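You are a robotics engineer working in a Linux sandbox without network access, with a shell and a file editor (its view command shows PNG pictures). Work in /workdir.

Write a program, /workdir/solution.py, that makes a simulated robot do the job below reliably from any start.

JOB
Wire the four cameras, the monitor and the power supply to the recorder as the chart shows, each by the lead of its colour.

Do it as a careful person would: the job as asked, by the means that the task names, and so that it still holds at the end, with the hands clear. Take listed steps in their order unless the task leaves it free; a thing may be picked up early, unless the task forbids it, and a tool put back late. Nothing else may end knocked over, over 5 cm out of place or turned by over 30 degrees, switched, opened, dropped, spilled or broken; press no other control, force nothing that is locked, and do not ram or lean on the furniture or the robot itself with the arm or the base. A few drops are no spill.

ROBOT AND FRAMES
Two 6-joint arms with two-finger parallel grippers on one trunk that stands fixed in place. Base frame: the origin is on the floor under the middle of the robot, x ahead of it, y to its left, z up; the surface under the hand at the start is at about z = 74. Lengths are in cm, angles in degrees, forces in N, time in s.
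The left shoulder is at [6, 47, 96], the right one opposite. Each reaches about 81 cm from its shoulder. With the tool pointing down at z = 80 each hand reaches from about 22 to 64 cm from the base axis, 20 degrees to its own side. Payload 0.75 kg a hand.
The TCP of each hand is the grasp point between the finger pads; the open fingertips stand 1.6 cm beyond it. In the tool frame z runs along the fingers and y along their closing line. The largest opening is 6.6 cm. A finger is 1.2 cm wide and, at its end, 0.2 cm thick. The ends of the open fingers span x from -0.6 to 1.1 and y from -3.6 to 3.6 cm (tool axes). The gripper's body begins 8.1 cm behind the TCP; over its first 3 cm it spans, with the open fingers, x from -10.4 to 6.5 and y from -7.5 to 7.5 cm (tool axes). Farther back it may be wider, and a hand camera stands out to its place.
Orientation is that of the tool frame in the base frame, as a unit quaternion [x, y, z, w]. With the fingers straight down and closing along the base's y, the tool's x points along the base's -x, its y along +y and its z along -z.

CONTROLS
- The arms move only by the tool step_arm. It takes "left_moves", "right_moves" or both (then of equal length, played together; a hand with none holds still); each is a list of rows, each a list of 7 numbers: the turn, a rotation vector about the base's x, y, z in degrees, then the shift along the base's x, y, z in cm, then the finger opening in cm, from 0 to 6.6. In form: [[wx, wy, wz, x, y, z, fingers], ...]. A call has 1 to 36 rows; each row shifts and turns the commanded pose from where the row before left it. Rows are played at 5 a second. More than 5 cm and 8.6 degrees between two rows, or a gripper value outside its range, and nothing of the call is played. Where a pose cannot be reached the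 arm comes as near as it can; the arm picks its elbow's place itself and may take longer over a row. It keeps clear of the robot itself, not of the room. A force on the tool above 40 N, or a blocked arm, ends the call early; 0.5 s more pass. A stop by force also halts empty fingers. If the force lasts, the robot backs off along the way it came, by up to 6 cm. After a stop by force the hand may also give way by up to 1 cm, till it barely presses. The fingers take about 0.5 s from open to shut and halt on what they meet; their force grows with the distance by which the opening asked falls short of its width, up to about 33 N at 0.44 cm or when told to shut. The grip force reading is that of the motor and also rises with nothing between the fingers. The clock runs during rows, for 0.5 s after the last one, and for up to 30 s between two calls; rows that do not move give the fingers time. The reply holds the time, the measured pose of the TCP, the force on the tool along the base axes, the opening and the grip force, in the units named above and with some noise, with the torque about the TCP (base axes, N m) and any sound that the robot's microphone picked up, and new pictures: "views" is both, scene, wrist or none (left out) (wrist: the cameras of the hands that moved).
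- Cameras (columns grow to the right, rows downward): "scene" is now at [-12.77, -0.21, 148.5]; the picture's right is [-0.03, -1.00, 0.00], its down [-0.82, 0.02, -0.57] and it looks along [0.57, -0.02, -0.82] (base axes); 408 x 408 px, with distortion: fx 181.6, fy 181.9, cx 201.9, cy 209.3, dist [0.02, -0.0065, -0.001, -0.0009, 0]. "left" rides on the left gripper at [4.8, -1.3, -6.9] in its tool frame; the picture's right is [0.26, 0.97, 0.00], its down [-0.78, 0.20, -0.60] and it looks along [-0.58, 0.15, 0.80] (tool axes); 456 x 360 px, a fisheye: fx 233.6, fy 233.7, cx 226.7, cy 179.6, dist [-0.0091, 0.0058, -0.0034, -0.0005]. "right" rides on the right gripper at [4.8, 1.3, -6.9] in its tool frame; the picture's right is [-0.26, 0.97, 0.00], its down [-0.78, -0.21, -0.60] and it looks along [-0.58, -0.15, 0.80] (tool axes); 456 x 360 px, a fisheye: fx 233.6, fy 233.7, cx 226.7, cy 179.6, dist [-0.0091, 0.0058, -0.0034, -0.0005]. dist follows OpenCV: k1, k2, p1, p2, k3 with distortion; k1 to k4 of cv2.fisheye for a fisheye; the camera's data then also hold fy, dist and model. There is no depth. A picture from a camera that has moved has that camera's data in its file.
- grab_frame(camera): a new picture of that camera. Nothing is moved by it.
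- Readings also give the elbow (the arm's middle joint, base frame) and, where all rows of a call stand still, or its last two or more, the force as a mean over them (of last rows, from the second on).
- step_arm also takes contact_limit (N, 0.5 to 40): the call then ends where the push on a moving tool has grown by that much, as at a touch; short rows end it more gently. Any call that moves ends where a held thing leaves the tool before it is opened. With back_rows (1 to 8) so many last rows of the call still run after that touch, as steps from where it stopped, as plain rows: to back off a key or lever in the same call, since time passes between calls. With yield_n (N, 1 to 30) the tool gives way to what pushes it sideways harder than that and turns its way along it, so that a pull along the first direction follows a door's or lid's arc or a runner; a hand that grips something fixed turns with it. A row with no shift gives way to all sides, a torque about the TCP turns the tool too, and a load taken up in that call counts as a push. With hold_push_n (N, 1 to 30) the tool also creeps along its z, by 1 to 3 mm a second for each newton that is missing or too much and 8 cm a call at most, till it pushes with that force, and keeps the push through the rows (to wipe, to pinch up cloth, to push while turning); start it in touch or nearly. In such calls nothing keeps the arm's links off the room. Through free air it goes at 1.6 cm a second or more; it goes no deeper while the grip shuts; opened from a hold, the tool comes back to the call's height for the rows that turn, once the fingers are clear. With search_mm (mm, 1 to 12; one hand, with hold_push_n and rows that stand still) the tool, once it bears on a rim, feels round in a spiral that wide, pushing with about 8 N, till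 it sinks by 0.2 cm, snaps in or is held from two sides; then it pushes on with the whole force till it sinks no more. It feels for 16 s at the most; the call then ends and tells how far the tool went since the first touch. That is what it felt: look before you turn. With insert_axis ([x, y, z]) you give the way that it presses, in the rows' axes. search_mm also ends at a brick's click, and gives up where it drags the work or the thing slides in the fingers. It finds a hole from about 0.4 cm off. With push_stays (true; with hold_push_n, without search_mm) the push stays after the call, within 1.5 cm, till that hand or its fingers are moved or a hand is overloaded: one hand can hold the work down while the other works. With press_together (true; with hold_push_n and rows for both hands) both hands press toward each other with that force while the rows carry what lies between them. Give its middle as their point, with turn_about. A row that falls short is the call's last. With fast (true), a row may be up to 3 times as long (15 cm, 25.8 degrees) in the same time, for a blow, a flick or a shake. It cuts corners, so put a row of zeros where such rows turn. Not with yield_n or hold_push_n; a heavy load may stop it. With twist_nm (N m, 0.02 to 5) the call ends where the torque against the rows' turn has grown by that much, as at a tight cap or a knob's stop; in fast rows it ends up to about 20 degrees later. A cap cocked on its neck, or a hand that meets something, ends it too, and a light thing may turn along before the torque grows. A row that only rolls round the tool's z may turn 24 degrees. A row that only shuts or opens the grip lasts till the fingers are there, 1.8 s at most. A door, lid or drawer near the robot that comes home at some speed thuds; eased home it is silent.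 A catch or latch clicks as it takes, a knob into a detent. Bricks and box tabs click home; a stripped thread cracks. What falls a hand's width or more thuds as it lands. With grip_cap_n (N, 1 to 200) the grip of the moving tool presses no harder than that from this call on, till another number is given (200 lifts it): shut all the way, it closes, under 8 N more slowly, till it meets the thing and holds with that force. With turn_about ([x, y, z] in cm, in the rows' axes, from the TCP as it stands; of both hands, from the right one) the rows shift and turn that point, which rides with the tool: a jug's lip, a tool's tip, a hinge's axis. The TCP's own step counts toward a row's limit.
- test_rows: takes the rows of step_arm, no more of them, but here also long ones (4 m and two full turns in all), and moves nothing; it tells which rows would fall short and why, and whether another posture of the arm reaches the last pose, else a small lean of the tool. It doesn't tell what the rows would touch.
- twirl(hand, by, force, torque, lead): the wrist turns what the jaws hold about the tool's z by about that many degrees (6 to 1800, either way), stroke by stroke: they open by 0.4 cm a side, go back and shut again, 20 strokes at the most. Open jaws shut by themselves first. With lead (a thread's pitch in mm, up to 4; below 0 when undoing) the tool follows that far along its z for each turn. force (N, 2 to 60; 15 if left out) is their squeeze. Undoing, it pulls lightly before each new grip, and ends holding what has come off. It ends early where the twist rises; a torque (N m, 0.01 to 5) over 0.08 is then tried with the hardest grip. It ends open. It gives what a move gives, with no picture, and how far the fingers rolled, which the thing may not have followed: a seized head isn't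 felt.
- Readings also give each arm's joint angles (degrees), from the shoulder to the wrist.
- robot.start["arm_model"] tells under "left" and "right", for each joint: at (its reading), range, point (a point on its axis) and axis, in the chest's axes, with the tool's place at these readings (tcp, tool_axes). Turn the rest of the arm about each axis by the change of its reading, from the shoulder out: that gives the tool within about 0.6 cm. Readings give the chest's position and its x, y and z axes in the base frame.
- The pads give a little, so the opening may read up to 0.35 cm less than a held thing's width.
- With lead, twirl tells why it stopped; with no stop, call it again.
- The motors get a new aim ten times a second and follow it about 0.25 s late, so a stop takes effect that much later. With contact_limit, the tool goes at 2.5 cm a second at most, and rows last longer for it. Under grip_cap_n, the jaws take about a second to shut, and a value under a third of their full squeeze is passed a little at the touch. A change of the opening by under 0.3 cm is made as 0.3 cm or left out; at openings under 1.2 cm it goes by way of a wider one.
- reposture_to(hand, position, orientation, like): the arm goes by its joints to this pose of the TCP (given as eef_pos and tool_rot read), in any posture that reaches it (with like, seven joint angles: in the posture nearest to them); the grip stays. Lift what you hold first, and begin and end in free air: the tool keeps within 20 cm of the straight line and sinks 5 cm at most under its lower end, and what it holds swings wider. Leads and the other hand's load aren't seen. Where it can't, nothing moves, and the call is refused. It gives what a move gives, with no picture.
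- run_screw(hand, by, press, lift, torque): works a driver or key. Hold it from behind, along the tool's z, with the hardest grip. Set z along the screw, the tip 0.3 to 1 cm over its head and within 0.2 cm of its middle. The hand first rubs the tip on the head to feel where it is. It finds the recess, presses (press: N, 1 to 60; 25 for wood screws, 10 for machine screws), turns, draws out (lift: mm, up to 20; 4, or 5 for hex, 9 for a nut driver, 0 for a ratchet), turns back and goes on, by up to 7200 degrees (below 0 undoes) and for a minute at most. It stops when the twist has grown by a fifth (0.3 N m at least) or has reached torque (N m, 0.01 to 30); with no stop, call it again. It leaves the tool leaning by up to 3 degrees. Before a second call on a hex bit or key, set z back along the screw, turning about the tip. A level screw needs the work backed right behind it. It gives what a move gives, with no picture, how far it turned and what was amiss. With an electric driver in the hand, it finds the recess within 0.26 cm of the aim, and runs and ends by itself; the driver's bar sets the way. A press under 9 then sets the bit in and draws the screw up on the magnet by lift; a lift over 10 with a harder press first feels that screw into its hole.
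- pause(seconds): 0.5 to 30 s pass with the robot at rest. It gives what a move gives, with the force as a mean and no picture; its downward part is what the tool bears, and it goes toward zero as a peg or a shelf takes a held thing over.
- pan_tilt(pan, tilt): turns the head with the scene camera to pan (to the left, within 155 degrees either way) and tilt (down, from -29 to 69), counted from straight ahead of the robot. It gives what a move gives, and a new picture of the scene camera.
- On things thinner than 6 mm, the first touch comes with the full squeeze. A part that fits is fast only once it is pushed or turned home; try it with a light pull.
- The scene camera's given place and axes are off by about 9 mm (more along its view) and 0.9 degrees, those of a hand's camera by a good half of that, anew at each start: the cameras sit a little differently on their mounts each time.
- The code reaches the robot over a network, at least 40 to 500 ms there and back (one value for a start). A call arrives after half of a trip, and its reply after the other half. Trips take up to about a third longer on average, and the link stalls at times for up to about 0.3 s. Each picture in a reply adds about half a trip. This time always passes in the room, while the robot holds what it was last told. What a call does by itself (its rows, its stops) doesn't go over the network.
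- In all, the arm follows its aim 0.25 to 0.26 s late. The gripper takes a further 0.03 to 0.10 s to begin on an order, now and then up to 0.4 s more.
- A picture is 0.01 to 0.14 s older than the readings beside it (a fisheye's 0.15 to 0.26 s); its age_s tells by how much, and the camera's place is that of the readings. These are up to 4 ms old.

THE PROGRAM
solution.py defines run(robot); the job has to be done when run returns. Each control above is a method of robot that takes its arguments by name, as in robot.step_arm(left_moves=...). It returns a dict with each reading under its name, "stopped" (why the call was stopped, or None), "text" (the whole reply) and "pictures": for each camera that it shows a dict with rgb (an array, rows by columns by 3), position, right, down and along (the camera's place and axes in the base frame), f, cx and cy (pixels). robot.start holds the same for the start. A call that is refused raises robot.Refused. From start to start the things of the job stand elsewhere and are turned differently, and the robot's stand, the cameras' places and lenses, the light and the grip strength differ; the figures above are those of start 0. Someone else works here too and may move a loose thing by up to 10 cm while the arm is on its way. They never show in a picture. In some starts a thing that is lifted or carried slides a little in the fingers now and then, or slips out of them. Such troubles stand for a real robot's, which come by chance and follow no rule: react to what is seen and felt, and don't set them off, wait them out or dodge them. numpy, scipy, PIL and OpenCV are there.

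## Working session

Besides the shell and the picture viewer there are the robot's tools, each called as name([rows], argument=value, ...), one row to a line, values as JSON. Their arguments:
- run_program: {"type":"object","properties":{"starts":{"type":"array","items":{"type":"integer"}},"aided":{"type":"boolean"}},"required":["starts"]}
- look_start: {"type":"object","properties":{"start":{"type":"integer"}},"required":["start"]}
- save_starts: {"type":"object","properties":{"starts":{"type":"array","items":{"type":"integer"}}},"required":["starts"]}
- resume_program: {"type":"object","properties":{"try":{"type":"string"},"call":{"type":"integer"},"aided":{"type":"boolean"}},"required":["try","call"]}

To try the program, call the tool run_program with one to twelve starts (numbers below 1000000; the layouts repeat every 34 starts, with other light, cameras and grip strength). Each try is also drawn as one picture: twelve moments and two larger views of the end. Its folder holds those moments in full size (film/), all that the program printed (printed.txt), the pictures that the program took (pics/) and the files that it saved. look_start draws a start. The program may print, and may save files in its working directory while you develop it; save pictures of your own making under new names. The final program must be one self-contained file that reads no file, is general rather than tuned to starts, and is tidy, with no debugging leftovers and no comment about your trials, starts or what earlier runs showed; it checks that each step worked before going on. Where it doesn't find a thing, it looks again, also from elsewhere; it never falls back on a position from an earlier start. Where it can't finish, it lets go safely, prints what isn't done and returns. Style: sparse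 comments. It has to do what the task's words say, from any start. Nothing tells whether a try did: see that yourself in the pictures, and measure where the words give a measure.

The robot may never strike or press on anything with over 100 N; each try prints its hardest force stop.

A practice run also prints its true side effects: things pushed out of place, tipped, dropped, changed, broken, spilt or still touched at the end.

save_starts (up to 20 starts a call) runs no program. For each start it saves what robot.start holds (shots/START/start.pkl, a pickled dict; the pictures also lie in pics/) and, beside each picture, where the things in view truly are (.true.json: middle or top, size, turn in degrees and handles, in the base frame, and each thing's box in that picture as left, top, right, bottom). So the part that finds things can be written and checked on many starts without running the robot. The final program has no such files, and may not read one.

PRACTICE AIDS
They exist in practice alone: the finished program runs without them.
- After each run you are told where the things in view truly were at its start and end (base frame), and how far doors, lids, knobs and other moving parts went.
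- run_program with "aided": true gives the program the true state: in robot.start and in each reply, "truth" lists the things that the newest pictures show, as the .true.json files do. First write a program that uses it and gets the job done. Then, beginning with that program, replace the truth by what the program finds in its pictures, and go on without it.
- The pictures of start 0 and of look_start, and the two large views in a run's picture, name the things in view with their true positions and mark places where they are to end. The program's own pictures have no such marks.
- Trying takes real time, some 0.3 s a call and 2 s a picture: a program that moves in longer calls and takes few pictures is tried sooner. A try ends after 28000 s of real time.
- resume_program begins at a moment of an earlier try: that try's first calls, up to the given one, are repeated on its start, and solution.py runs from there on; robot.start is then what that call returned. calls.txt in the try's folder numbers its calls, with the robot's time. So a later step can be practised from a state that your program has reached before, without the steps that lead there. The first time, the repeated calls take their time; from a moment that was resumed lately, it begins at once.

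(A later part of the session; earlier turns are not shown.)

run_program(starts=[6,4,13], aided=true)

```text
start 6: the program ran to its end; ended at 1313 s after 703 calls; force stops 13, the hardest at 44 N; side effects: kit lead white a on the floor; kit lead white b on the floor; kit lead green b is still touched; picture: runs/028_start6/film.png
truly, at the start (base frame, cm): green network lead middle [22.0, -4.8, 74.3]; green network plug middle [19.7, 17.3, 74.6], turned 6.0 degrees; green network plug middle [24.4, -26.9, 74.6], turned -174.0 degrees; white video lead middle [25.1, 4.5, 74.3]; white video plug middle [25.1, 26.5, 74.6], turned 0.0 degrees; white video plug middle [25.1, -17.6, 74.6], turned 180.0 degrees; red network lead middle [28.8, -1.2, 74.3]; red network plug middle [28.9, 21.1, 74.6], turned 0.0 degrees; red network plug middle [28.6, -23.4, 74.6], turned 180.0 degrees; blue network lead middle [36.7, -7.3, 74.3]; blue network plug middle [30.9, 14.2, 74.6], turned 11.0 degrees; blue network plug middle [42.7, -28.7, 74.6], turned -167.0 degrees; black power lead middle [34.5, -12.7, 74.4]; black power plug middle [34.7, 9.3, 74.7], turned -5.0 degrees; black power plug middle [37.0, -34.5, 74.6], turned -172.0 degrees; yellow network lead middle [35.8, 5.8, 74.5]
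truly, at the end (base frame, cm): green network plug middle [17.2, -18.1, 75.7], turned -90.0 degrees; red network lead middle [33.2, 11.0, 75.9]; red network plug middle [43.7, 22.4, 77.8], turned -89.0 degrees; red network plug middle [43.4, 0.2, 77.9], turned -88.0 degrees; blue network lead middle [37.8, -15.5, 76.8]; blue network plug middle [43.7, -3.4, 77.8], turned -88.0 degrees; blue network plug middle [43.3, -25.6, 77.8], turned -88.0 degrees; black power lead middle [35.5, -20.5, 77.1]; black power plug middle [43.6, -10.9, 77.8], turned -91.0 degrees; black power plug middle [43.4, -34.0, 77.7], turned -91.0 degrees; yellow network lead middle [33.0, -9.4, 75.7]; yellow network plug middle [43.7, -6.9, 77.8], turned -91.0 degrees; yellow network plug middle [43.7, -18.0, 77.8], turned -90.0 degrees; speed dome box middle [33.3, 62.3, 72.0], turned -93.0 degrees
seated 7 missing ['CAM B', 'CAM D', 'CH 1', 'VIDEO', 'monitor'] troubles 27 shifts 26 cpu 57

start 4: the program ran to its end; ended at 1305 s after 659 calls; force stops 14, the hardest at 50 N; side effects: none; picture: runs/028_start4/film.png
truly, at the start (base frame, cm): green network lead middle [25.6, -9.2, 74.3]; green network plug middle [25.8, 13.1, 74.6], turned 0.0 degrees; green network plug middle [25.5, -31.4, 74.6], turned -179.0 degrees; white video lead middle [31.0, 2.6, 74.6]; white video plug middle [30.4, 24.5, 74.6], turned 7.0 degrees; white video plug middle [29.9, -19.3, 74.7], turned 180.0 degrees; red network lead middle [30.6, -4.5, 74.5]; red network plug middle [33.4, 17.5, 74.8], turned 86.0 degrees; red network plug middle [26.6, -26.4, 74.7], turned 78.0 degrees; blue network lead middle [36.0, -15.9, 74.3]; blue network plug middle [35.5, 6.3, 74.6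], turned 1.0 degrees; blue network plug middle [36.6, -38.2, 74.6], turned -179.0 degrees; black power lead middle [45.6, -13.6, 74.3]; black power plug middle [45.2, 8.4, 74.6], turned 1.0 degrees; black power plug middle [46.1, -35.7, 74.6], turned -179.0 degrees; yellow network lead middle [40.1, 0.2, 74.3]
truly, at the end (base frame, cm): green network lead middle [37.1, 5.1, 76.0]; green network plug middle [48.7, 10.0, 77.8], turned -91.0 degrees; green network plug middle [48.6, -1.1, 77.8], turned -90.0 degrees; white video lead middle [34.0, 27.5, 72.0]; white video plug middle [37.3, 8.0, 75.1], turned -80.0 degrees; red network lead middle [38.4, 7.2, 75.7]; red network plug middle [48.6, 17.4, 77.7], turned -87.0 degrees; red network plug middle [48.7, -4.7, 77.8], turned -91.0 degrees; blue network lead middle [38.0, -20.2, 76.4]; blue network plug middle [48.7, -8.4, 77.8], turned -88.0 degrees; blue network plug middle [48.7, -30.5, 77.8], turned -90.0 degrees; black power lead middle [38.1, -27.8, 76.0]; black power plug middle [48.5, -39.0, 77.7], turned -91.0 degrees; yellow network lead middle [37.0, -17.1, 75.8]; speed dome box middle [38.3, 57.3, 72.0], turned -93.0 degrees
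seated 10 missing ['VIDEO', 'monitor'] troubles 19 shifts 17 cpu 144

start 13: the program ran to its end; ended at 1380 s after 761 calls; force stops 25, the hardest at 60 N; side effects: none; picture: runs/028_start13/film.png
truly, at the start (base frame, cm): green network lead middle [22.5, 6.5, 74.3]; green network plug middle [21.4, 28.8, 74.6], turned 3.0 degrees; green network plug middle [23.9, -15.7, 74.6], turned -176.0 degrees; white video lead middle [26.6, 17.3, 74.4]; white video plug middle [27.4, 39.3, 74.6], turned -5.0 degrees; white video plug middle [29.5, -4.4, 74.7], turned -163.0 degrees; red network lead middle [27.3, 6.5, 74.3]; red network plug middle [27.4, 28.7, 74.6], turned 0.0 degrees; red network plug middle [27.1, -15.8, 74.6], turned 180.0 degrees; blue network lead middle [31.7, 5.7, 74.3]; blue network plug middle [32.1, 27.9, 74.6], turned -1.0 degrees; blue network plug middle [31.4, -16.6, 74.6], turned 179.0 degrees; black power lead middle [33.7, -3.7, 74.3]; black power plug middle [33.9, 18.3, 74.6], turned -1.0 degrees; black power plug middle [33.5, -25.8, 74.6], turned 179.0 degrees; yellow network lead middle [36.1, 16.0, 74.3]
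truly, at the end (base frame, cm): green network lead middle [32.2, 20.3, 76.0]; green network plug middle [43.7, 25.0, 77.8], turned -90.0 degrees; green network plug middle [43.7, 13.9, 77.8], turned -90.0 degrees; white video lead middle [32.8, 30.4, 75.7]; white video plug middle [43.5, 40.9, 77.7], turned -89.0 degrees; white video plug middle [43.0, 18.3, 77.5], turned -101.0 degrees; red network lead middle [33.3, 21.4, 75.8]; red network plug middle [43.7, 32.5, 77.8], turned -90.0 degrees; red network plug middle [43.7, 10.3, 77.8], turned -90.0 degrees; blue network lead middle [33.2, -4.7, 75.8]; blue network plug middle [43.7, 6.7, 77.8], turned -90.0 degrees; blue network plug middle [43.7, -15.5, 77.8], turned -90.0 degrees; black power lead middle [33.3, -11.4, 76.0]; black power plug middle [43.5, -0.9, 77.8], turned -91.0 degrees; black power plug middle [43.5, -23.9, 77.7], turned -92.0 degrees; yellow network lead middle [32.9, -5.9, 76.3]
seated 11 missing ['VIDEO'] troubles 7 shifts 4 cpu 78
```

```bash
cd /workdir && cat src/1_geo.py src/2_model.py src/3_kin.py
```

```text
"""Wires the cameras, the monitor and the supply to the recorder.

Lengths are in cm and angles in degrees. Poses are 4x4 matrices in the bench frame: its origin lies on
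the table under the middle of the recorder's face, x points into the devices, y to the left, z up.
"""
import itertools

import cv2
import numpy as np
from numpy.linalg import inv, norm
from scipy.spatial.transform import Rotation

RNG = np.random.default_rng(0)
GREY = (1 / 3, 1 / 3, 1 / 3)


# ---------------------------------------------------------------- geometry

def turn(w):
    return cv2.Rodrigues(np.radians(np.array(w, float)))[0]


def pose(p=(0, 0, 0), R=np.eye(3)):
    T = np.eye(4)
    T[:3, :3], T[:3, 3] = R, p
    return T


def facing(p=(0, 0, 0), yaw=0., rise=0., roll=0.):
    """Pose whose x axis points along yaw and rises by rise."""
    return pose(p, turn((0, 0, yaw)) @ turn((0, -rise, 0)) @ turn((roll, 0, 0)))


def angles(T):
    yaw, dip, roll = Rotation.from_matrix(T[:3, :3]).as_euler('ZYX', degrees=True)
    return np.array([yaw, -dip, roll])


def nudged(T, x):
    return pose(T[:3, 3] + x[:3], turn(x[3:]) @ T[:3, :3])


def shifted(T, d):
    return pose(T[:3, 3] + d, T[:3, :3])


def gap(A, B):
    """The nudge that takes A to B."""
    w = Rotation.from_matrix(B[:3, :3] @ A[:3, :3].T).as_rotvec(degrees=True)
    return np.r_[B[:3, 3] - A[:3, 3], w]


def mapped(T, P):
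    return np.asarray(P, float) @ T[:3, :3].T + T[:3, 3]


def ramp(v, low, high):
    return np.clip((v - low) / (high - low), 0, 1)


def wrap(a, period=360):
    return (a + period / 2) % period - period / 2


def slopes(f, x, h=1e-3):
    f0 = f(x)
    return np.stack([(f(x + d) - f0) / h for d in np.eye(len(x)) * h], -1)


def sample(img, uv):
    flat = uv.reshape(-1, 2).astype(np.float32)
    grid = np.r_[flat, np.zeros((1024 - len(flat) % 1024, 2), np.float32)].reshape(-1, 1024, 2)
    out = cv2.remap(img, grid, None, cv2.INTER_LINEAR, borderMode=cv2.BORDER_CONSTANT)
    return out.reshape((-1,) + img.shape[2:])[:len(flat)].reshape(uv.shape[:-1] + img.shape[2:])


class View:
    """A picture with its lens, its pose T and a mask of the pixels that show the scene."""

    def __init__(self, pic):
        self.rgb = pic['rgb'].astype(np.float32)
        u, _, vt = np.linalg.svd(np.array([pic['right'], pic['down'], pic['along']], float).T)
        self.stated = self.T = pose(pic['position'], u @ vt)
        self.f, self.c = np.array([pic['f'], pic['fy']]), np.array([pic['cx'], pic['cy']])
        self.k, self.fisheye = np.array(pic['dist'], float), pic['model'] == 'fisheye'
        h, w = self.rgb.shape[:2]
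        y, x = np.mgrid[:h, :w]
        inside = (x > 1) & (y > 1) & (x < w - 2) & (y < h - 2)
        if self.fisheye:
            inside &= np.hypot(x - self.c[0], y - self.c[1]) < 1.02 * self.f[0]
        self.clear = inside.astype(np.float32)

    def pixels(self, Q):
        k = self.k
        if self.fisheye:
            r = np.hypot(Q[..., 0], Q[..., 1]) + 1e-12
            a = np.minimum(np.arctan2(r, Q[..., 2]), 1.6)
            a2 = a * a
            m = Q[..., :2] * (a * (1 + a2 * (k[0] + a2 * (k[1] + a2 * (k[2] + a2 * k[3])))) / r)[..., None]
        else:
            x, y = (np.clip(Q[..., i] / np.maximum(Q[..., 2], 1e-6), -2, 2) for i in (0, 1))
            r2 = x * x + y * y
            g = 1 + r2 * (k[0] + r2 * (k[1] + r2 * k[4]))
            m = np.stack([x * g + 2 * k[2] * x * y + k[3] * (r2 + 2 * x * x),
                          y * g + k[2] * (r2 + 2 * y * y) + 2 * k[3] * x * y], -1)
        return m * self.f + self.c

    def project(self, P):
        return self.pixels(mapped(inv(self.T), P))

    def blank(self, P, margin=2):
        """Masks the outline of the points P (camera frame)."""
        hull = cv2.convexHull(np.round(self.pixels(P) * 8).astype(np.int32))
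        cv2.fillConvexPoly(self.clear, hull, 0, shift=3)
        if margin:
            cv2.polylines(self.clear, [hull], True, 0, 2 * margin, shift=3)


# ---------------------------------------------------------------- fitting edge models to pictures
# An edge model has a row per sample: point, tangent, normal, and the mix of colours that rises along the normal.

def edge(a, b, normal, count, trim=.08, mix=GREY):
    a, b = np.array(a, float), np.array(b, float)
    s = np.linspace(trim, 1 - trim, count)
    return np.c_[a + s[:, None] * (b - a), np.tile(np.r_[(b - a) / norm(b - a), normal, mix], (count, 1))]


def outline(y, z, w, h, sign, across, up, mix=GREY):
    """Edges of a rectangle in the plane x = 0; sign is 1 where it is darker than its ground."""
    rows = []
    for s in (-1, 1):
        rows.append(edge((0, y - w / 2, z + s * h / 2), (0, y + w / 2, z + s * h / 2), (0, 0, s * sign), across, .12, mix))
        rows.append(edge((0, y + s * w / 2, z - h / 2), (0, y + s * w / 2, z + h / 2), (0, s * sign, 0), up, .25, mix))
    return np.vstack(rows)


def carried(T, E):
    R = T[:3, :3].T
    return np.c_[mapped(T, E[:, :3]), E[:, 3:6] @ R, E[:, 6:9] @ R, E[:, 9:]]


def traces(view, E):
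    """Pixels, tangents and normals in the picture of edges given in the camera frame."""
    uv = view.pixels(E[:, :3])
    t = view.pixels(E[:, :3] + .01 * E[:, 3:6]) - uv
    t /= norm(t, axis=1, keepdims=True) + 1e-12
    n = t[:, ::-1] * [1, -1]
    side = ((view.pixels(E[:, :3] + .01 * E[:, 6:9]) - uv) * n).sum(1)
    return uv, t, n * np.where(side < 0, -1, 1)[:, None]


def gradients(view, blur):
    """Picture gradients along columns and rows, per colour, with their size saturated."""
    soft = cv2.GaussianBlur(np.log(view.rgb + 14), (0, 0), blur)
    G = np.dstack([cv2.Sobel(soft, -1, 1, 0), cv2.Sobel(soft, -1, 0, 1)]) * blur / 8
    return G * view.clear[..., None] / np.sqrt((G ** 2).sum(2, keepdims=True) / 3 + .05 ** 2)


def search(view, P, weights, features, to_camera, cov, count, power):
    """Random search for the nudge, within cov, that lays the points P on the features that their weights ask for."""
    best = np.zeros((1, len(cov)))
    keep = sample(view.clear, view.pixels(mapped(to_camera(best[0]), P))) > .5
    if keep.sum() < 12:
        return best[0]
    P, weights = P[keep], weights[keep].astype(np.float32)
    root, info = np.linalg.cholesky(cov), inv(cov)
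    place = lambda x: view.pixels(mapped(to_camera(x), P))
    spread = np.median(norm(slopes(place, best[0]) @ root, axis=(1, 2)))
    while True:
        F, J = features(float(np.clip(spread / 4, 1, 4))), slopes(place, best[0])
        steps = RNG.normal(size=(count, len(cov))) @ root.T * spread / np.median(norm(J @ root, axis=(1, 2)))
        X = np.r_[best, best[RNG.integers(len(best), size=count)] + steps]
        U = place(best[0]) + np.tensordot(X - best[0], J, (1, 2))
        match = sum(np.einsum('ijk,jk->ij', sample(F[..., k:k + 3].copy(), U), weights[:, k:k + 3]) for k in (0, 3))
        score = (np.clip(match, 0, 1) ** power).sum(1) - .5 * ((X @ info) * X).sum(1)
        best = X[np.argsort(-score)[:20]]
        if spread < 1.2:
            return best[0]
        spread /= 2


def peaks(strength, offsets, reach):
    """For each profile the offset of its best peak, near ones preferred, and whether it has one."""
    mid = strength[:, 1:-1]
    top = (mid >= strength[:, 2:]) & (mid > strength[:, :-2]) & (mid > 1)
    score = np.where(top, np.minimum(mid, 5) * np.exp(-.5 * (offsets[1:-1] / reach) ** 2), 0)
    i, j = np.arange(len(mid)), score.argmax(1) + 1
    a, b, c = strength[i, j - 1], strength[i, j], strength[i, j + 1]
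    return offsets[j] + .25 * (a - c) / np.minimum(a - 2 * b + c, -1e-6), score.max(1) > 0


def profiles(img, uv, t, n, offsets):
    U = uv[:, None, None] + offsets[None, :, None, None] * n[:, None, None] + np.array([-1, 0, 1])[:, None] * t[:, None, None]
    return sample(img, U).mean(2)


def brightness_steps(view, E, uv, t, n, reach):
    s = np.arange(-reach - 1.5, reach + 1.51, .5)
    p = profiles(view.rgb, uv, t, n, s).mean(2)
    rise = p[:, 3:] + p[:, 2:-1] - p[:, 1:-2] - p[:, :-3]
    level = (p[:, 3:] + p[:, :-3]) / 2 + 12
    shift, found = peaks(rise / level.mean(1, keepdims=True) / .12, s[:-3] + .75, reach)
    return shift, found & (profiles(view.clear, uv, t, n, s).min(1) > .9)


def refine(view, model, to_camera, x, cov, steps=brightness_steps, reaches=(3, 2, 1.5, 1.5), noise=.7):
    """Robust least squares on sub-pixel edges. Gives the nudge, its covariance, and which samples agree and show."""
    info = inv(cov)
    for reach in reaches:
        E = model(x) if callable(model) else model
        uv, t, n = traces(view, carried(to_camera(x), E))
        shift, found = steps(view, E, uv, t, n, reach)
        miss = lambda z: ((view.pixels(mapped(to_camera(z), E[:, :3])) - uv) * n).sum(1) - shift
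        for _ in range(3):
            e, J = miss(x), slopes(miss, x)
            w = found / (1 + (e / (.3 * reach)) ** 2) / noise ** 2
            H = J.T @ (J * w[:, None]) + info
            x = x - np.linalg.solve(H, J.T @ (w * e) + info @ x)
    return x, inv(H), found & (abs(miss(x)) < 1), sample(view.clear, uv) > .9


def align(view, E, to_camera, cov, count=2500):
    """Finds edges whose contrast is known."""
    n = traces(view, carried(to_camera(np.zeros(6)), E))[2]
    weights = (n[:, :, None] * E[:, None, 9:]).reshape(-1, 6)
    x = search(view, E[:, :3], weights, lambda blur: gradients(view, blur), to_camera, cov, count, 3)
    return refine(view, E, to_camera, x, cov)


# ---------------------------------------------------------------- shapes of the things

PORT_Z = 3.6
HOLES = {'network': (1.33, .94), 'video': (1.54, .59), 'power': (.62, .62)}
PORTS = {'monitor': ('video', 32.5), 'CAM A': ('network', 24.), 'CAM B': ('network', 16.5), 'VIDEO': ('video', 9.4),
         'CH 1': ('network', 5.4), 'CH 2': ('network', 1.8), 'CH 3': ('network', -1.8), 'CH 4': ('network', -5.4),
         '48 V': ('power', -9.4), 'CAM C': ('network', -16.5), 'CAM D': ('network', -24.), 'supply': ('power', -32.5)}
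TABLE_FRONT, TABLE_SIDE, DEVICE_TOP = -27.9, 38.8, 6.27
CHART = facing((32.3, -.8, 15.82), rise=-20)
SWATCH_MIX = ((.33, .33, .33), (-.6, 0, 1.2), (.8, .6, -.8), (-.8, .7, .7), (1.1, -.8, .3))


def bench_edges():
    rows = []
    for kind, y in PORTS.values():
        if kind == 'power':
            a = np.arange(10) * np.pi / 5
            n = np.c_[0 * a, np.cos(a), np.sin(a)]
            rows.append(np.c_[(0, y, PORT_Z) + HOLES[kind][0] / 2 * n, np.cross((1, 0, 0), n), n, np.tile(GREY, (10, 1))])
        else:
            rows.append(outline(y, PORT_Z, *HOLES[kind], 1, 4, 3 if kind == 'network' else 2))
    rows += [outline(0, 3.515, 23.05, 5.06, -1, 24, 6), outline(32.5, 3.515, 6.41, 5.06, -1, 8, 6)]
    for y, w, count in ((0, 23, 24), (32.3, 6.6, 8), (-32.3, 6.6, 8)):
        rows.append(edge((0, y - w / 2, 0), (0, y + w / 2, 0), (0, 0, -1), count))
    for y in (24, 16.5, -16.5, -24):
        rows.append(edge((0, y - 3, DEVICE_TOP), (0, y + 3, DEVICE_TOP), (0, 0, 1), 7))
    for i, mix in enumerate(SWATCH_MIX):
        rows.append(carried(CHART, outline(0, 3.6 * i, 16.32, 2.42, 1, 6, 2, mix)))
    for s in (-1, 1):
        rows.append(edge((TABLE_FRONT, s * TABLE_SIDE, 0), (0, s * TABLE_SIDE, 0), (0, -s, 0), 16))
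    rows.append(edge((TABLE_FRONT, -TABLE_SIDE, 0), (TABLE_FRONT, TABLE_SIDE, 0), (1, 0, 0), 36))
    rows.append(edge((16.7, -11, 6.2), (16.7, 11, 6.2), (1, 0, 0), 12))
    return np.vstack(rows)


def finger_edges(width):
    a, b = (.88, -.02, 1.53), (-.09, -.02, 1.53)
    E = np.vstack([edge(b, (-1.73, .43, -3.06), (-1, -1, 0), 24, .035), edge(a, b, (0, 0, 1), 5, .2),
                   edge((.88, .2, 1.53), (1.61, 1.67, -2), (0, 1, 0), 20, .05)])
    E[:, 1] += width / 2
    return np.vstack([E, carried(np.diag([1., -1, 1, 1]), E)])


def solid(corners, count=6):
    """Points on all lines between the corners of a convex body."""
    corners = np.array(corners, float)
    s = np.linspace(0, 1, count)[:, None]
    return np.unique(np.vstack([a + s * (b - a) for a, b in itertools.combinations(corners, 2)]).round(3), axis=0)


BENCH = bench_edges()
# Convex pieces of the finger on the tool's +y side, measured from its pad.
FINGER = [solid([(.88, 0, 1.53), (-.09, 0, 1.53), (.88, .22, 1.53), (-.09, .22, 1.53),
                 (2, .55, -3.9), (-2.06, .52, -4), (2, 2.5, -3.9), (-2.06, 2.5, -4)]),
          solid([(x, y, z) for x in (-2.3, 2.1) for y in (.55, 3.7) for z in (-3.6, -6.5)])]
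# The whole hand, roughly: a finger's two outer edges, the rails with the camera, and the box round the body.
WEDGE = np.vstack([np.linspace(tip, root, 24) for tip, root in
                   (((.88, .25, 1.53), (2.9, 4.25, -8.1)), ((-.09, .25, 1.53), (-3.5, 4.25, -8.1)))])
RAILS = np.vstack([solid(list(itertools.product(*spans)), 5) for spans in
                   (((-3, 3), (-7.5, 7.5), (-8.1, -11.1)), ((3, 6.5), (-3.5, 3.5), (-7, -11.1)))])
BODY = solid(list(itertools.product((-10.4, 6.5), (-7.5, 7.5), (-8.1, -11.1))), 4)


def finger_points(opening):
    P = WEDGE + (0, opening / 2, 0)
    return np.vstack([P, P * (1, -1, 1)])


# ---------------------------------------------------------------- kinematics and calibration

HANDS = ('left', 'right')
DOWN = pose(R=np.diag([-1., 1, -1]))


class Chain:
    """An arm's six joints, in the base frame."""

    def __init__(self, start, hand):
        model = start['arm_model'][hand]
        chest = pose(start['chest position'], np.array(start['chest axes'], float).T)
        self.used = [i for i, axis in enumerate(model['axis']) if any(axis)]
        self.at, self.range, axes, points = (np.array(model[k], float)[self.used] for k in ('at', 'range', 'axis', 'point'))
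        self.axes = axes / norm(axes, axis=1, keepdims=True) @ chest[:3, :3].T
        self.points = mapped(chest, points)
        u, _, vt = np.linalg.svd(np.array(model['tool_axes'], float).T)
        self.tool = chest @ pose(model['tcp'], u @ vt)

    def forward(self, q, jacobian=False):
        R, p, axes, points = np.eye(3), np.zeros(3), [], []
        for angle, axis, point in zip(q - self.at, self.axes, self.points):
            axes.append(R @ axis)
            points.append(R @ point + p)
            step = turn(axis * angle)
            R, p = R @ step, p + R @ (point - step @ point)
        T = pose(p, R) @ self.tool
        if not jacobian:
            return T
        return T, np.c_[np.cross(axes, T[:3, 3] - np.array(points)) * np.pi / 180, axes].T

    def solve(self, target, q):
        """Joint angles near q for the target, or None."""
        scale = np.array([1, 1, 1, .3, .3, .3])
        for _ in range(40):
            T, J = self.forward(q, True)
            e, J = gap(T, target) * scale, J * scale[:, None]
            if norm(e) < .004:
                return q
            step = J.T @ np.linalg.solve(J @ J.T + 2e-5 * np.eye(6), e)
            q = q + step * min(1, 25 / abs(step).max())
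        return None


class Calibration:
    """Kalman filter for the bench's pose in the base frame and for the offsets of both arms' joints."""

    JOINT_SD = (2, 1.5, 1.5, 3.5, 3, 3.5)
    LOOSE = np.diag(np.array([.12, .12, .12, .35, .35, .35]) ** 2)

    def __init__(self, start, bench):
        self.chains = {hand: Chain(start, hand) for hand in HANDS}
        self.first_guess = bench
        self.state = np.zeros(18)
        self.cov = np.diag(np.r_[1.5, 1.5, .4, .2, .2, 1, self.JOINT_SD, self.JOINT_SD] ** 2)

    def parts(self, hand, state=None):
        state = self.state if state is None else state
        return nudged(self.first_guess, state[:6]), state[6:].reshape(2, 6)[HANDS.index(hand)]

    def tool(self, hand, q, read, state=None):
        """True pose of the tool on the bench, from the joint and pose readings."""
        bench, offsets = self.parts(hand, state)
        chain = self.chains[hand]
        return inv(bench) @ chain.forward(q + offsets) @ inv(chain.forward(q)) @ read

    def joints(self, hand, T, q):
        """Joint readings near q that bring the tool to T on the bench, or None."""
        bench, offsets = self.parts(hand)
        q = self.chains[hand].solve(bench @ T, q + offsets)
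        return None if q is None else q - offsets

    def fit(self, view, hand, q, read, mount):
        """Places a hand's view by the bench's edges and learns from it. Gives the tool's pose and the edges found."""
        guess = self.tool(hand, q, read)
        J = slopes(lambda s: gap(guess, self.tool(hand, q, read, s)), self.state)
        prior = J @ self.cov @ J.T + self.LOOSE
        to_camera = lambda x: inv(nudged(guess, x) @ mount)
        sight = (guess @ mount)[:3, 3] - BENCH[:, :3]
        edges = BENCH[(BENCH[:, 0] < 0) | (-sight[:, 0] > .25 * norm(sight, axis=1))]
        x, cov, agree, shown = align(view, edges, to_camera, prior)
        info, unsure = inv(prior), np.trace(prior[3:, 3:]) > 4
        needed = max(70, .65 * shown.sum(), min(120, .82 * shown.sum())) if unsure else max(25, .45 * shown.sum())
        if agree.sum() < needed or x @ info @ x > 30:
            return guess, 0
        gain = self.cov @ J.T @ info
        self.state = self.state + gain @ x
        self.cov = self.cov - gain @ (prior - cov) @ gain.T
        return nudged(guess, x), int(agree.sum())


def find_mount(views, stated):
    """The camera's true pose on the tool, from the fingers' edges in (view, opening) pairs; None if they don't fit."""
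    prior = np.diag(np.array([.45, .35, .45, .35, .35, .35]) ** 2)
    to_camera = lambda x: inv(nudged(stated, x))
    fits = []
    for view, width in views:
        E = finger_edges(width)
        x, cov, agree, _ = align(view, E, to_camera, prior, 4000)
        fits.append((agree.sum(), x, inv(cov)))
    most, best, _ = max(fits, key=lambda f: f[0])
    fits = [f for f in fits if norm(f[1][:3] - best[:3]) < .3]
    H = sum(f[2] for f in fits) - (len(fits) - 1) * inv(prior)
    return nudged(stated, np.linalg.solve(H, sum(f[2] @ f[1] for f in fits))) if most >= 45 else None


def mask_fingers(view, mount, width):
    for piece, side in itertools.product(FINGER, (1, -1)):
        view.blank(mapped(inv(mount), (piece + (0, width / 2, 0)) * (1, side, 1)))


def find_bench(view):
    """Rough pose of the bench from the head's picture, by the coloured bars of the chart; None if it isn't there."""
    tint = view.rgb / (view.rgb.sum(2, keepdims=True) + 30)
    tint = tint - tint.mean(2, keepdims=True)
    x, y = np.meshgrid(np.arange(30, 70, .5), np.arange(-30, 30, .5))
    origins = np.stack([x, y, np.full_like(x, 74)], -1).reshape(-1, 1, 3)
    bars = np.array([[(0, s, 3.6 * i) for s in (-7.4, -6.5, -5.6, 5.6, 6.5, 7.4)] for i in range(1, 5)])
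    beyond = bars[:, [0, -1]] * (1, 9.1 / 7.4, 1)
    colour = lambda P: norm(sample(tint, view.project(origins + mapped(CHART, P.reshape(-1, 3)))), axis=2)
    score = np.minimum(colour(bars), .15).reshape(len(origins), 4, -1).mean(2).min(1) - colour(beyond).mean(1)
    if score.max() < .02:
        return None
    guess = pose(origins[score.argmax(), 0])
    prior = np.diag(np.array([2, 1, 1, .7, .7, 1]) ** 2)
    to_camera = lambda z: inv(view.T) @ nudged(guess, z)
    z, _, agree, _ = align(view, BENCH, to_camera, prior)
    return facing(guess[:3, 3] + (z[0], z[1], 0), z[5] / 2) if agree.sum() > 100 else None
```

```bash
cd /workdir && cat src/4_plug.py src/5_arm.py
```

```text
# ---------------------------------------------------------------- plugs
# A plug's frame lies in the middle of its boot, x towards the tip, y across its broad side.

class Shape:
    def __init__(self, boot, tip, neck):
        self.boot, self.tip, self.neck = np.array(boot, float), np.array(tip, float), np.array(neck, float)
        self.reach = boot[0] / 2 + tip[0]
        self.parts = [(np.zeros(3), self.boot / 2), (np.array([(boot[0] + tip[0]) / 2, 0, 0]), self.tip / 2)]
        self.cord = (np.array([-boot[0] / 2 - 2, 0, 0]), np.array([2, neck[1] / 2, neck[1] / 2]))

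    def edges(self, eye):
        """The edges seen from eye. In place of a colour mix: 1 for the boot's outline, 0 for its creases, -1 for the tip."""
        rows = []
        for part, (centre, half) in enumerate(self.parts):
            for axis, si, sj in itertools.product(range(3), (-1, 1), (-1, 1)):
                u, a, b = np.eye(3)[axis], np.eye(3)[(axis + 1) % 3] * si, np.eye(3)[(axis + 2) % 3] * sj
                mid = centre + (a + b) * half
                sight = (eye - mid) / norm(eye - mid)
                low, high = sorted((sight @ a, sight @ b))
                if high < 0 or (low > 0 and (part or low < .15)) or (part and mid[0] < centre[0]):
                    continue
                role = -1 if part else int(low <= 0)
                normal = a + b if role else a - b
                count = int(np.clip(half[axis] * 8, 3, 9))
                rows.append(edge(mid - u * half, mid + u * half, normal, count, .14 / half[axis] / 2 + .05, (role, 0, 0)))
        E = np.vstack(rows)
        hidden = pierces(E[:, :3], eye, *self.cord) | ((E[:, 9] < 0) & pierces(E[:, :3], eye, np.zeros(3), self.boot / 2 + .03))
        return E[~hidden & ~((E[:, 9] > 0) & pierces(E[:, :3], eye, *self.parts[1]))]


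def pierces(P, eye, centre, half):
    """Whether the lines from the points P to eye pass through the box."""
    d = eye - P + 1e-9
    t = np.sort(np.stack([(centre - half - P) / d, (centre + half - P) / d]), axis=0)
    return t[1].min(1) > np.maximum(t[0].max(1), 0)


SHAPES = {'network': Shape((2.68, 1.29, 1.07), (1.22, 1.18, .77), (1, .8)),
          'video': Shape((2.7, 1.91, 1.06), (.87, 1.38, .42), (1, .8)),
          'power': Shape((2.68, 1.06, 1.06), (.95, .42, .42), (1, .8))}


def colour_steps(view, E, uv, t, n, reach):
    s = np.arange(-reach - 1.5, reach + 1.51, .5)
    p = profiles(view.rgb, uv, t, n, s)
    rise = norm(p[:, 3:] + p[:, 2:-1] - p[:, 1:-2] - p[:, :-3], axis=2)
    shift, found = peaks(rise / (p.mean((1, 2))[:, None] + 20) / .14, s[:-3] + .75, reach)
    return shift, found & (sample(view.clear, uv) > .5)


KINDS = {'green': 'network', 'red': 'network', 'blue': 'network', 'yellow': 'network', 'white': 'video', 'black': 'power'}
HUES = {'green': (-1, .05), 'red': (.87, -.48), 'blue': (-.45, .89), 'yellow': (.08, -1)}
CELL = .15
GRID = np.stack(np.meshgrid(np.arange(TABLE_FRONT - 2, .5, CELL), np.arange(-TABLE_SIDE - 2, TABLE_SIDE + 2, CELL), [.8],
                            indexing='ij'), -1)[:, :, 0]


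def on_table(P, margin):
    return (P[..., 0] > TABLE_FRONT + margin) & (P[..., 0] < -margin) & (abs(P[..., 1]) < TABLE_SIDE - margin)


def along_sight(view, P, z):
    """The points at height z that the view shows in the same place as P."""
    sight = view.T[:3, 3] - P
    return P + sight * (z - P[..., 2:]) / sight[..., 2:]


def table_colour(view):
    uv = view.project(GRID[::3, ::3][on_table(GRID[::3, ::3], 1)])
    uv = uv[sample(view.clear, uv) > .9]
    return np.median(sample(view.rgb, uv), 0) if len(uv) > 300 else None


def tints(view, table):
    """For each lead's colour, how much each pixel looks like it."""
    a = np.log((cv2.GaussianBlur(view.rgb, (0, 0), .7) + 8) / (table + 8))
    u, w, light = a[..., 0] - a[..., 1], a[..., 2] - (a[..., 0] + a[..., 1]) / 2, a.mean(2)
    size = np.hypot(u, w) + 1e-6
    maps = {c: ramp(size, .18, .36) * ramp((u * hue[0] + w * hue[1]) / size, .86, .95) for c, hue in HUES.items()}
    plain = (view.clear * (size < .07) * (light > -1)).astype(np.float32)
    light = light - cv2.blur(light * plain, (61, 61)) / (cv2.blur(plain, (61, 61)) + .01)
    maps['white'] = ramp(w + .4 * np.minimum(light, .25), .08, .16) * ramp(size, .36, .26) * ramp(light, -.15, 0)
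    maps['black'] = ramp(light, -.45, -.7) * ramp(size, .45, .3)
    return {c: m.astype(np.float32) for c, m in maps.items()}


def plan_view(view):
    """The table from above in each lead's colour, and the cells that the view shows."""
    uv, sight = view.project(GRID), view.T[:3, 3] - GRID
    seen = (sight[..., 2] > .5 * norm(sight, axis=2)) & (sample(view.clear, uv) > .9) & on_table(along_sight(view, GRID, 0), .25)
    return {colour: sample(tint, uv) * seen for colour, tint in view.tints.items()}, seen


def plan_values(plan, P):
    return sample(plan, ((P[..., :2] - GRID[0, 0, :2]) / CELL)[..., ::-1])


def best_strips(plan, cells, judge, least, spacing, count):
    """Poses of the strips that judge rates best, in order. It is given the plan's mean along (from x, to x, at y)."""
    yaws = np.arange(-180, 180, 10)
    along = np.c_[np.cos(np.radians(yaws)), np.sin(np.radians(yaws))]
    soft, found = cv2.GaussianBlur(plan, (0, 0), .8), []

    def mean(x0, x1, y):
        steps = np.linspace(x0, x1, 6)[:, None, None] * along + y * along[:, ::-1] * (-1, 1)
        return sample(soft, (cells[:, None, None] + steps / CELL)[..., ::-1]).mean(1)

    if len(cells):
        scores = judge(mean)
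        score = scores.max(1)
        while len(found) < count and score.max() > least:
            k = score.argmax()
            found.append(facing(GRID[tuple(cells[k])], yaws[scores[k].argmax()]))
            score[norm(cells - cells[k], axis=1) * CELL < spacing] = 0
    return found


def boot_candidates(plan, colour):
    flank = SHAPES[KINDS[colour]].boot[1] / 2 + .55

    def judge(mean):
        body = np.minimum(mean(-1.1, 1.1, .4), mean(-1.1, 1.1, -.4))
        return body * (.75 + .25 * mean(-2.9, -1.6, 0)) - (mean(-1.1, 1.1, flank) + mean(-1.1, 1.1, -flank)) / 4 - mean(1.7, 3, 0) / 2

    return best_strips(plan, np.argwhere(cv2.blur(plan, (7, 7)) > .5), judge, .42, 3, 4)


def cord_points(plan, spacing=2.):
    judge = lambda mean: mean(-1.2, 1.2, 0) - mean(-1, 1, .65) - mean(-1, 1, -.65) - (mean(-1, 1, .25) - mean(-1, 1, -.25)) ** 2
    return best_strips(plan, np.argwhere(plan > .6), judge, .6, spacing, 40)


def patches(shape, E, eye, colour):
    """Points that should show the lead's colour, and points round the boot that should not."""
    half, inner = shape.boot / 2, [[(x - shape.boot[0] / 2, 0, 0) for x in (-.5, -.8, -1.1, -1.4)]]
    for axis, side in itertools.product(range(3), (-1, 1)):
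        P = np.insert(np.array(list(itertools.product((-.7, -.25, .25, .7), repeat=2))), axis, side, 1) * half
        sight = (eye - P.mean(0)) / norm(eye - P.mean(0))
        if side * sight[axis] > .25 and (axis or side < 0) and (colour != 'white' or (axis, side) == (2, 1)):
            inner.append(P)
    rim = E[E[:, 9] > 0]
    out = np.cross(rim[:, 3:6], eye - rim[:, :3])
    out *= (np.sign((out * rim[:, 6:9]).sum(1)) / norm(out, axis=1))[:, None]
    outer = rim[:, :3] + .28 * out
    return np.vstack(inner), outer[~pierces(outer, outer + 1.5 * (outer - eye), *shape.cord) & ~pierces(outer, eye, *shape.cord)]


class Sighting:
    """A plug fitted to one view, starting from guess; sd bounds the shift and turn in the plug's own axes."""

    def __init__(self, view, colour, guess, sd, count=1500):
        shape, tint = SHAPES[KINDS[colour]], view.tints[colour]
        prior = np.diag(np.array(sd, float) ** 2)
        place = lambda x: guess @ nudged(np.eye(4), x)
        to_camera = lambda x: inv(view.T) @ place(x)
        eye = lambda x: inv(to_camera(x))[:3, 3]
        x = np.zeros(6)
        E = shape.edges(eye(x))
        inner, outer = patches(shape, E, eye(x), colour)
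        n = traces(view, carried(to_camera(x), E))[2]
        weights = np.vstack([np.c_[n[:, 0] ** 2, 2 * n[:, 0] * n[:, 1], n[:, 1] ** 2, np.zeros((len(n), 3))],
                             np.tile(np.eye(6)[3], (len(inner), 1)), np.tile(np.eye(6)[4], (len(outer), 1))])

        def features(blur):
            G, soft = gradients(view, blur), cv2.GaussianBlur(tint, (0, 0), blur)
            gx, gy = G[..., :3], G[..., 3:]
            soft = np.where(view.clear > .5, soft, .5)
            return np.dstack([(gx * gx).mean(2), (gx * gy).mean(2), (gy * gy).mean(2), soft, 1 - soft, soft])

        if count:
            x = search(view, np.vstack([E[:, :3], inner, outer]), weights, features, to_camera, prior, count, 1.5)
        E = shape.edges(eye(x))
        x, self.cov, self.agree, shown = refine(view, E, to_camera, x, prior, colour_steps, (2, 1.5, 1.5))
        self.T, self.edges, self.surprise = place(x), E, float(x @ inv(prior) @ x)
        looks = []
        for P in patches(shape, E, eye(x), colour):
            uv = view.pixels(mapped(to_camera(x), P))
            clear = sample(view.clear, uv)
            looks.append(float((sample(tint, uv) * clear).sum() / (clear.sum() + 1e-6)))
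        self.filled, self.spilt = looks
        self.shown = float(shown.mean())
        self.match = float((self.agree & shown).sum() / max(shown.sum(), 10))
        self.score = (self.match + self.filled - self.spilt) / 2 - self.surprise / 200
        self.plausible = self.match > .55 and self.filled > .4 and self.shown > .4


def best_sighting(view, colour, guesses, sd):
    """The best fit to the view. The first guess is the likeliest; the others are tried only where it fits badly."""
    first = Sighting(view, colour, guesses[0], sd)
    if first.match > .82 and first.score > .7 or len(guesses) == 1:
        return first
    other = max((Sighting(view, colour, guess, sd, 800) for guess in guesses[1:]), key=lambda seen: seen.score)
    return other if other.score > first.score + .05 else first


def gripped_sighting(view, colour, P):
    """Fits a plug between the fingers, where it can only have slid and pivoted from P. Also gives how well its outline shows."""
    shape, G = SHAPES[KINDS[colour]], gradients(view, 1)
    slips = np.array([(x, 0, z) for x in np.arange(-1.2, 1.21, .08) for z in np.arange(-.72, .73, .08)])
    found = []
    for rise in range(-36, 37, 3):
        T = P @ facing(rise=rise)
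        to_camera = inv(view.T) @ T
        E = shape.edges(inv(to_camera)[:3, 3])
        E = E[E[:, 9] >= 0]
        uv, _, n = traces(view, carried(to_camera, E))
        weights = np.minimum(norm(view.pixels(mapped(to_camera, E[:, :3] + .2 * E[:, 3:6])) - uv, axis=1) / 4, 1) * (1 + abs(E[:, 4]))
        U = view.project(mapped(T, E[:, :3]) + (slips @ P[:3, :3].T)[:, None])
        steps = [sample(G[..., :3].copy(), U + k * n) * n[:, :1] + sample(G[..., 3:].copy(), U + k * n) * n[:, 1:] for k in (-.8, .8)]
        strength = np.minimum(np.max([(step ** 2).mean(2) for step in steps], 0), .6)
        shows = ((strength - .2) * (sample(view.clear, U) > .9)) @ weights
        score = shows - .6 * np.log1p((slips ** 2).sum(1) / .2 ** 2 + (rise / 4) ** 2)
        k = score.argmax()
        found.append((score[k], shows[k], shifted(T, P[:3, :3] @ slips[k])))
    _, shows, T = max(found, key=lambda f: f[0])
    return Sighting(view, colour, T, (.2, .07, .2, 2, 5, 1.5), 0 if colour == 'black' else 1000), shows


def loose_sighting(view, colour, G, sd=(.5, .5, .3, 10, 6, 8)):
    """Fits a plug near G that may be rolled, or held up by other leads."""
    yaw, rise, _ = angles(G)
    rolls = (0, 30, -30) if colour == 'black' else (0, 35, -35, 70, -70)
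    others = [facing(along_sight(view, G[:3, 3], z), yaw, rise, roll) for z in (.6, 1.6, 2.8) for roll in rolls]
    return best_sighting(view, colour, [G] + others, sd)


def loose_plugs(view, colour, plan):
    """Poses of the plugs of that colour that the view shows on the table."""
    guesses = [pose(along_sight(view, G[:3, 3], .6), G[:3, :3]) for G in boot_candidates(plan, colour)]
    return [seen.T for seen in (loose_sighting(view, colour, G) for G in guesses) if seen.score > .62 and seen.shown > .6]


# ---------------------------------------------------------------- arms

WRIST = 20
PLATE_FRONT, PLATE_TOP = 17.3, 84.1
# x, y to the hand's side, z, pitch, opening
CALIBRATION_POSES = ((-17, 15, 17, 12, 6.6), (-11, 10, 9, 25, 4), (-14, 19, 13, 18, 6.6), (-18, 6, 19, 8, 5),
                     (-14, 8, 12, 22, 6.6), (-19, 12, 22, 15, 3))


class Trouble(Exception):
    """A step did not work; the caller may look again and retry."""


def hand_pose(p, yaw=0., pitch=0., roll=0.):
    """Tool pose with the camera behind, fingers swung forward from straight down by pitch."""
    return facing(p, yaw, 0, roll) @ facing(rise=pitch) @ DOWN


def blend(A, B, laps):
    """The way from A to B as a function of 0..1, and its length in rows; laps adds whole turns about the vertical."""
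    yaws = [angles(T @ DOWN)[0] for T in (A, B)]
    tilts = [gap(np.eye(4), facing(yaw=-yaw) @ T @ DOWN)[3:] for yaw, T in zip(yaws, (A, B))]
    swing, lean, shift = wrap(yaws[1] - yaws[0]) + 360 * laps, tilts[1] - tilts[0], B[:3, 3] - A[:3, 3]
    way = lambda s: facing(A[:3, 3] + s * shift, yaws[0] + s * swing) @ pose(R=turn(tilts[0] + s * lean)) @ DOWN
    return way, norm(shift), abs(swing) + norm(lean)


class Arm:
    def __init__(self, rig, name):
        self.rig, self.name, self.side = rig, name, 1 if name == 'left' else -1
        self.bias, self.mount = np.zeros(6), None
        self.update(rig.robot.start)
        self.grip = min(self.width, 6.6)

    def update(self, reply):
        get = lambda key: reply[self.name + '_' + key]
        self.read = pose(get('eef_pos'), Rotation.from_quat(get('tool_rot')).as_matrix())
        self.q = np.array(get('joint angles'), float)[self.chain.used]
        self.width, self.force = get('grip_width'), np.array(get('wrist_force'))

    @property
    def chain(self):
        return self.rig.calibration.chains[self.name]

    @property
    def tool(self):
        return nudged(self.rig.calibration.tool(self.name, self.q, self.read), self.bias)

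    def slack(self, q):
        """Degrees left to the nearest joint limit."""
        return min((q - self.chain.range[:, 0]).min(), (self.chain.range[:, 1] - q).min())

    def strain(self, T, opening=3.):
        """How awkward a tool pose is for this arm: 0 if easy, infinite if out of reach."""
        calibration = self.rig.calibration
        base = calibration.parts(self.name)[0] @ T
        out = mapped(base, (0, 0, -WRIST)) - self.chain.points[1]
        swing = -np.degrees(np.arctan2(out[1], out[0]))
        seed = np.array([swing * self.side, 25, 85, 0, 60, wrap(swing + angles(base @ DOWN)[0]) * self.side])
        q = calibration.joints(self.name, T, seed) if norm(out) < 62 else None
        if q is None or self.slack(q) < 8 or q[2] < 32 or q[4] < 13:
            return np.inf
        P = mapped(self.chain.forward(q), np.vstack([RAILS, finger_points(opening)]))
        room = np.maximum(P[:, 0] - PLATE_FRONT, P[:, 2] - PLATE_TOP).min()
        if room < 0:
            return np.inf
        return max(0, 80 - q[2]) / 20 + max(0, 25 - q[4]) / 6 + max(0, 20 - self.slack(q)) / 12 + 4 * max(0, .5 - room)

    def route(self, targets, stride=3., start=None):
        """Joint readings, a row apart, along straight lines through the targets; None if the arm can't follow."""
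        A, q = start or (self.tool, self.q)
        route = []
        for B in targets:
            for laps in (0, -1, 1):
                way, length, swing = blend(A, B, laps)
                count, leg = int(max(1, np.ceil(length / stride), np.ceil(swing / 7.5))), [q]
                for s in np.arange(1, count + 1) / count:
                    step = self.rig.calibration.joints(self.name, nudged(way(s), -self.bias), leg[-1])
                    if step is None or self.slack(step) < min(3, self.slack(q) - .5):
                        break
                    parts = int(np.ceil(abs(step - leg[-1]).max() / 12 + 1e-6))
                    leg += list(np.linspace(leg[-1], step, parts + 1)[1:])
                else:
                    break
            else:
                return None
            route += leg[1:]
            A, q = B, leg[-1]
        return route

    def rows(self, route, grip, start=None):
        poses, rows = [self.read if start is None else start] + [self.chain.forward(q) for q in route], []
        for A, B in zip(poses, poses[1:]):
            step = gap(A, B)
            parts = int(max(1, np.ceil(norm(step[:3]) / 4.8), np.ceil(norm(step[3:]) / 8.4)))
            rows += [[*(step[3:] / parts), *(step[:3] / parts), grip]] * parts
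        return rows

    def play(self, rows, **options):
        for i in range(0, len(rows), 36):
            moves = {self.name + '_moves': [[float(v) for v in row] for row in rows[i:i + 36]]}
            try:
                reply = self.rig.note(self.rig.robot.step_arm(views='none', **moves, **options))
            except self.rig.robot.Refused as refusal:
                raise Trouble('a move was refused: %s' % refusal)
            if reply['stopped']:
                break
        self.grip = rows[-1][6]
        return reply

    def move(self, *targets, grip=None, stride=3., rest=1, **options):
        """One pass through the targets. Gives the reply."""
        grip = self.grip if grip is None else grip
        if norm(gap(self.tool, targets[-1])[:3]) > 6:
            self.bias = np.zeros(6)
        route = self.route(targets, stride)
        if route is None:
            raise Trouble('the %s hand cannot reach' % self.name)
        return self.play(self.rows(route, grip) + [[0] * 6 + [grip]] * rest, **options)

    def go(self, *targets, within=.8, tries=3, **options):
        """Moves through the targets and trims the end pose."""
        for _ in range(tries):
            self.move(*targets, **options)
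            targets, miss = targets[-1:], gap(self.tool, targets[-1])
            if norm(miss[:3]) < within and norm(miss[3:]) < 1 + 4 * within:
                return
        if norm(miss[:3]) > within + 1:
            raise Trouble('the %s hand was held up' % self.name)

    def set_grip(self, grip, **options):
        return self.play([[0] * 6 + [grip]] * 2, **options)

    def picture(self):
        view = View(self.rig.robot.grab_frame(camera=self.name)['pictures'][self.name])
        self.read = view.stated @ inv(self.stated_mount)
        return view

    def look(self, view=None):
        """A placed picture from this hand. It also refreshes the calibration."""
        view, calibration = view or self.picture(), self.rig.calibration
        mask_fingers(view, self.mount, self.width)
        tool, view.edges = calibration.fit(view, self.name, self.q, self.read, self.mount)
        self.bias = gap(calibration.tool(self.name, self.q, self.read), tool)
        view.T = tool @ self.mount
        table = table_colour(view)
        self.table = self.table if table is None else table
        view.tints = tints(view, self.table)
        return view


class Rig:
    def __init__(self, robot):
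        self.robot, self.time, self.snaps = robot, 0, 0
        self.calibration = Calibration(robot.start, self.locate_bench())
        self.arms = [Arm(self, name) for name in HANDS]

    def note(self, reply):
        self.time = reply['t']
        self.snaps += 'snap' in str(reply.get('heard'))
        for arm in self.arms:
            arm.update(reply)
        return reply

    def locate_bench(self):
        bench = find_bench(View(self.robot.start['pictures']['scene']))
        for pan, tilt in ((0, 48), (12, 42), (-12, 42)):
            if bench is None:
                bench = find_bench(View(self.robot.pan_tilt(pan=pan, tilt=tilt)['pictures']['scene']))
        if bench is None:
            raise Trouble('the chart is not in sight')
        return bench

    def calibrate(self, arm):
        """Finds the camera's seat on the hand and the arm's errors."""
        first = View(self.robot.start['pictures'][arm.name])
        reading = pose(self.robot.start[arm.name + '_eef_pos'], Rotation.from_quat(self.robot.start[arm.name + '_tool_rot']).as_matrix())
        arm.stated_mount, arm.table = inv(reading) @ first.stated, np.array([170., 160, 150])
        seen, good = [(first, arm.width)], 0
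        for x, y, z, pitch, grip in CALIBRATION_POSES:
            arm.go(hand_pose((x, y * arm.side, z), 0, pitch), grip=grip, within=2, rest=2)
            view = arm.picture()
            seen.append((view, arm.width))
            arm.mount = find_mount(seen, arm.stated_mount)
            if arm.mount is not None:
                clear = view.clear.copy()
                good += arm.look(view).edges >= 70
                view.clear = clear
            if good >= 2:
                return
        raise Trouble('the %s camera does not make out the bench' % arm.name)

    def park(self, arm, grip=None):
        """Lifts the hand and takes it out to its own side."""
        spot = inv(self.calibration.parts(arm.name)[0]) @ hand_pose((27, 40 * arm.side, 98))
        arm.go(shifted(arm.tool, (0, 0, max(0, 12 - arm.tool[2, 3]))), spot, within=3, grip=grip)
```

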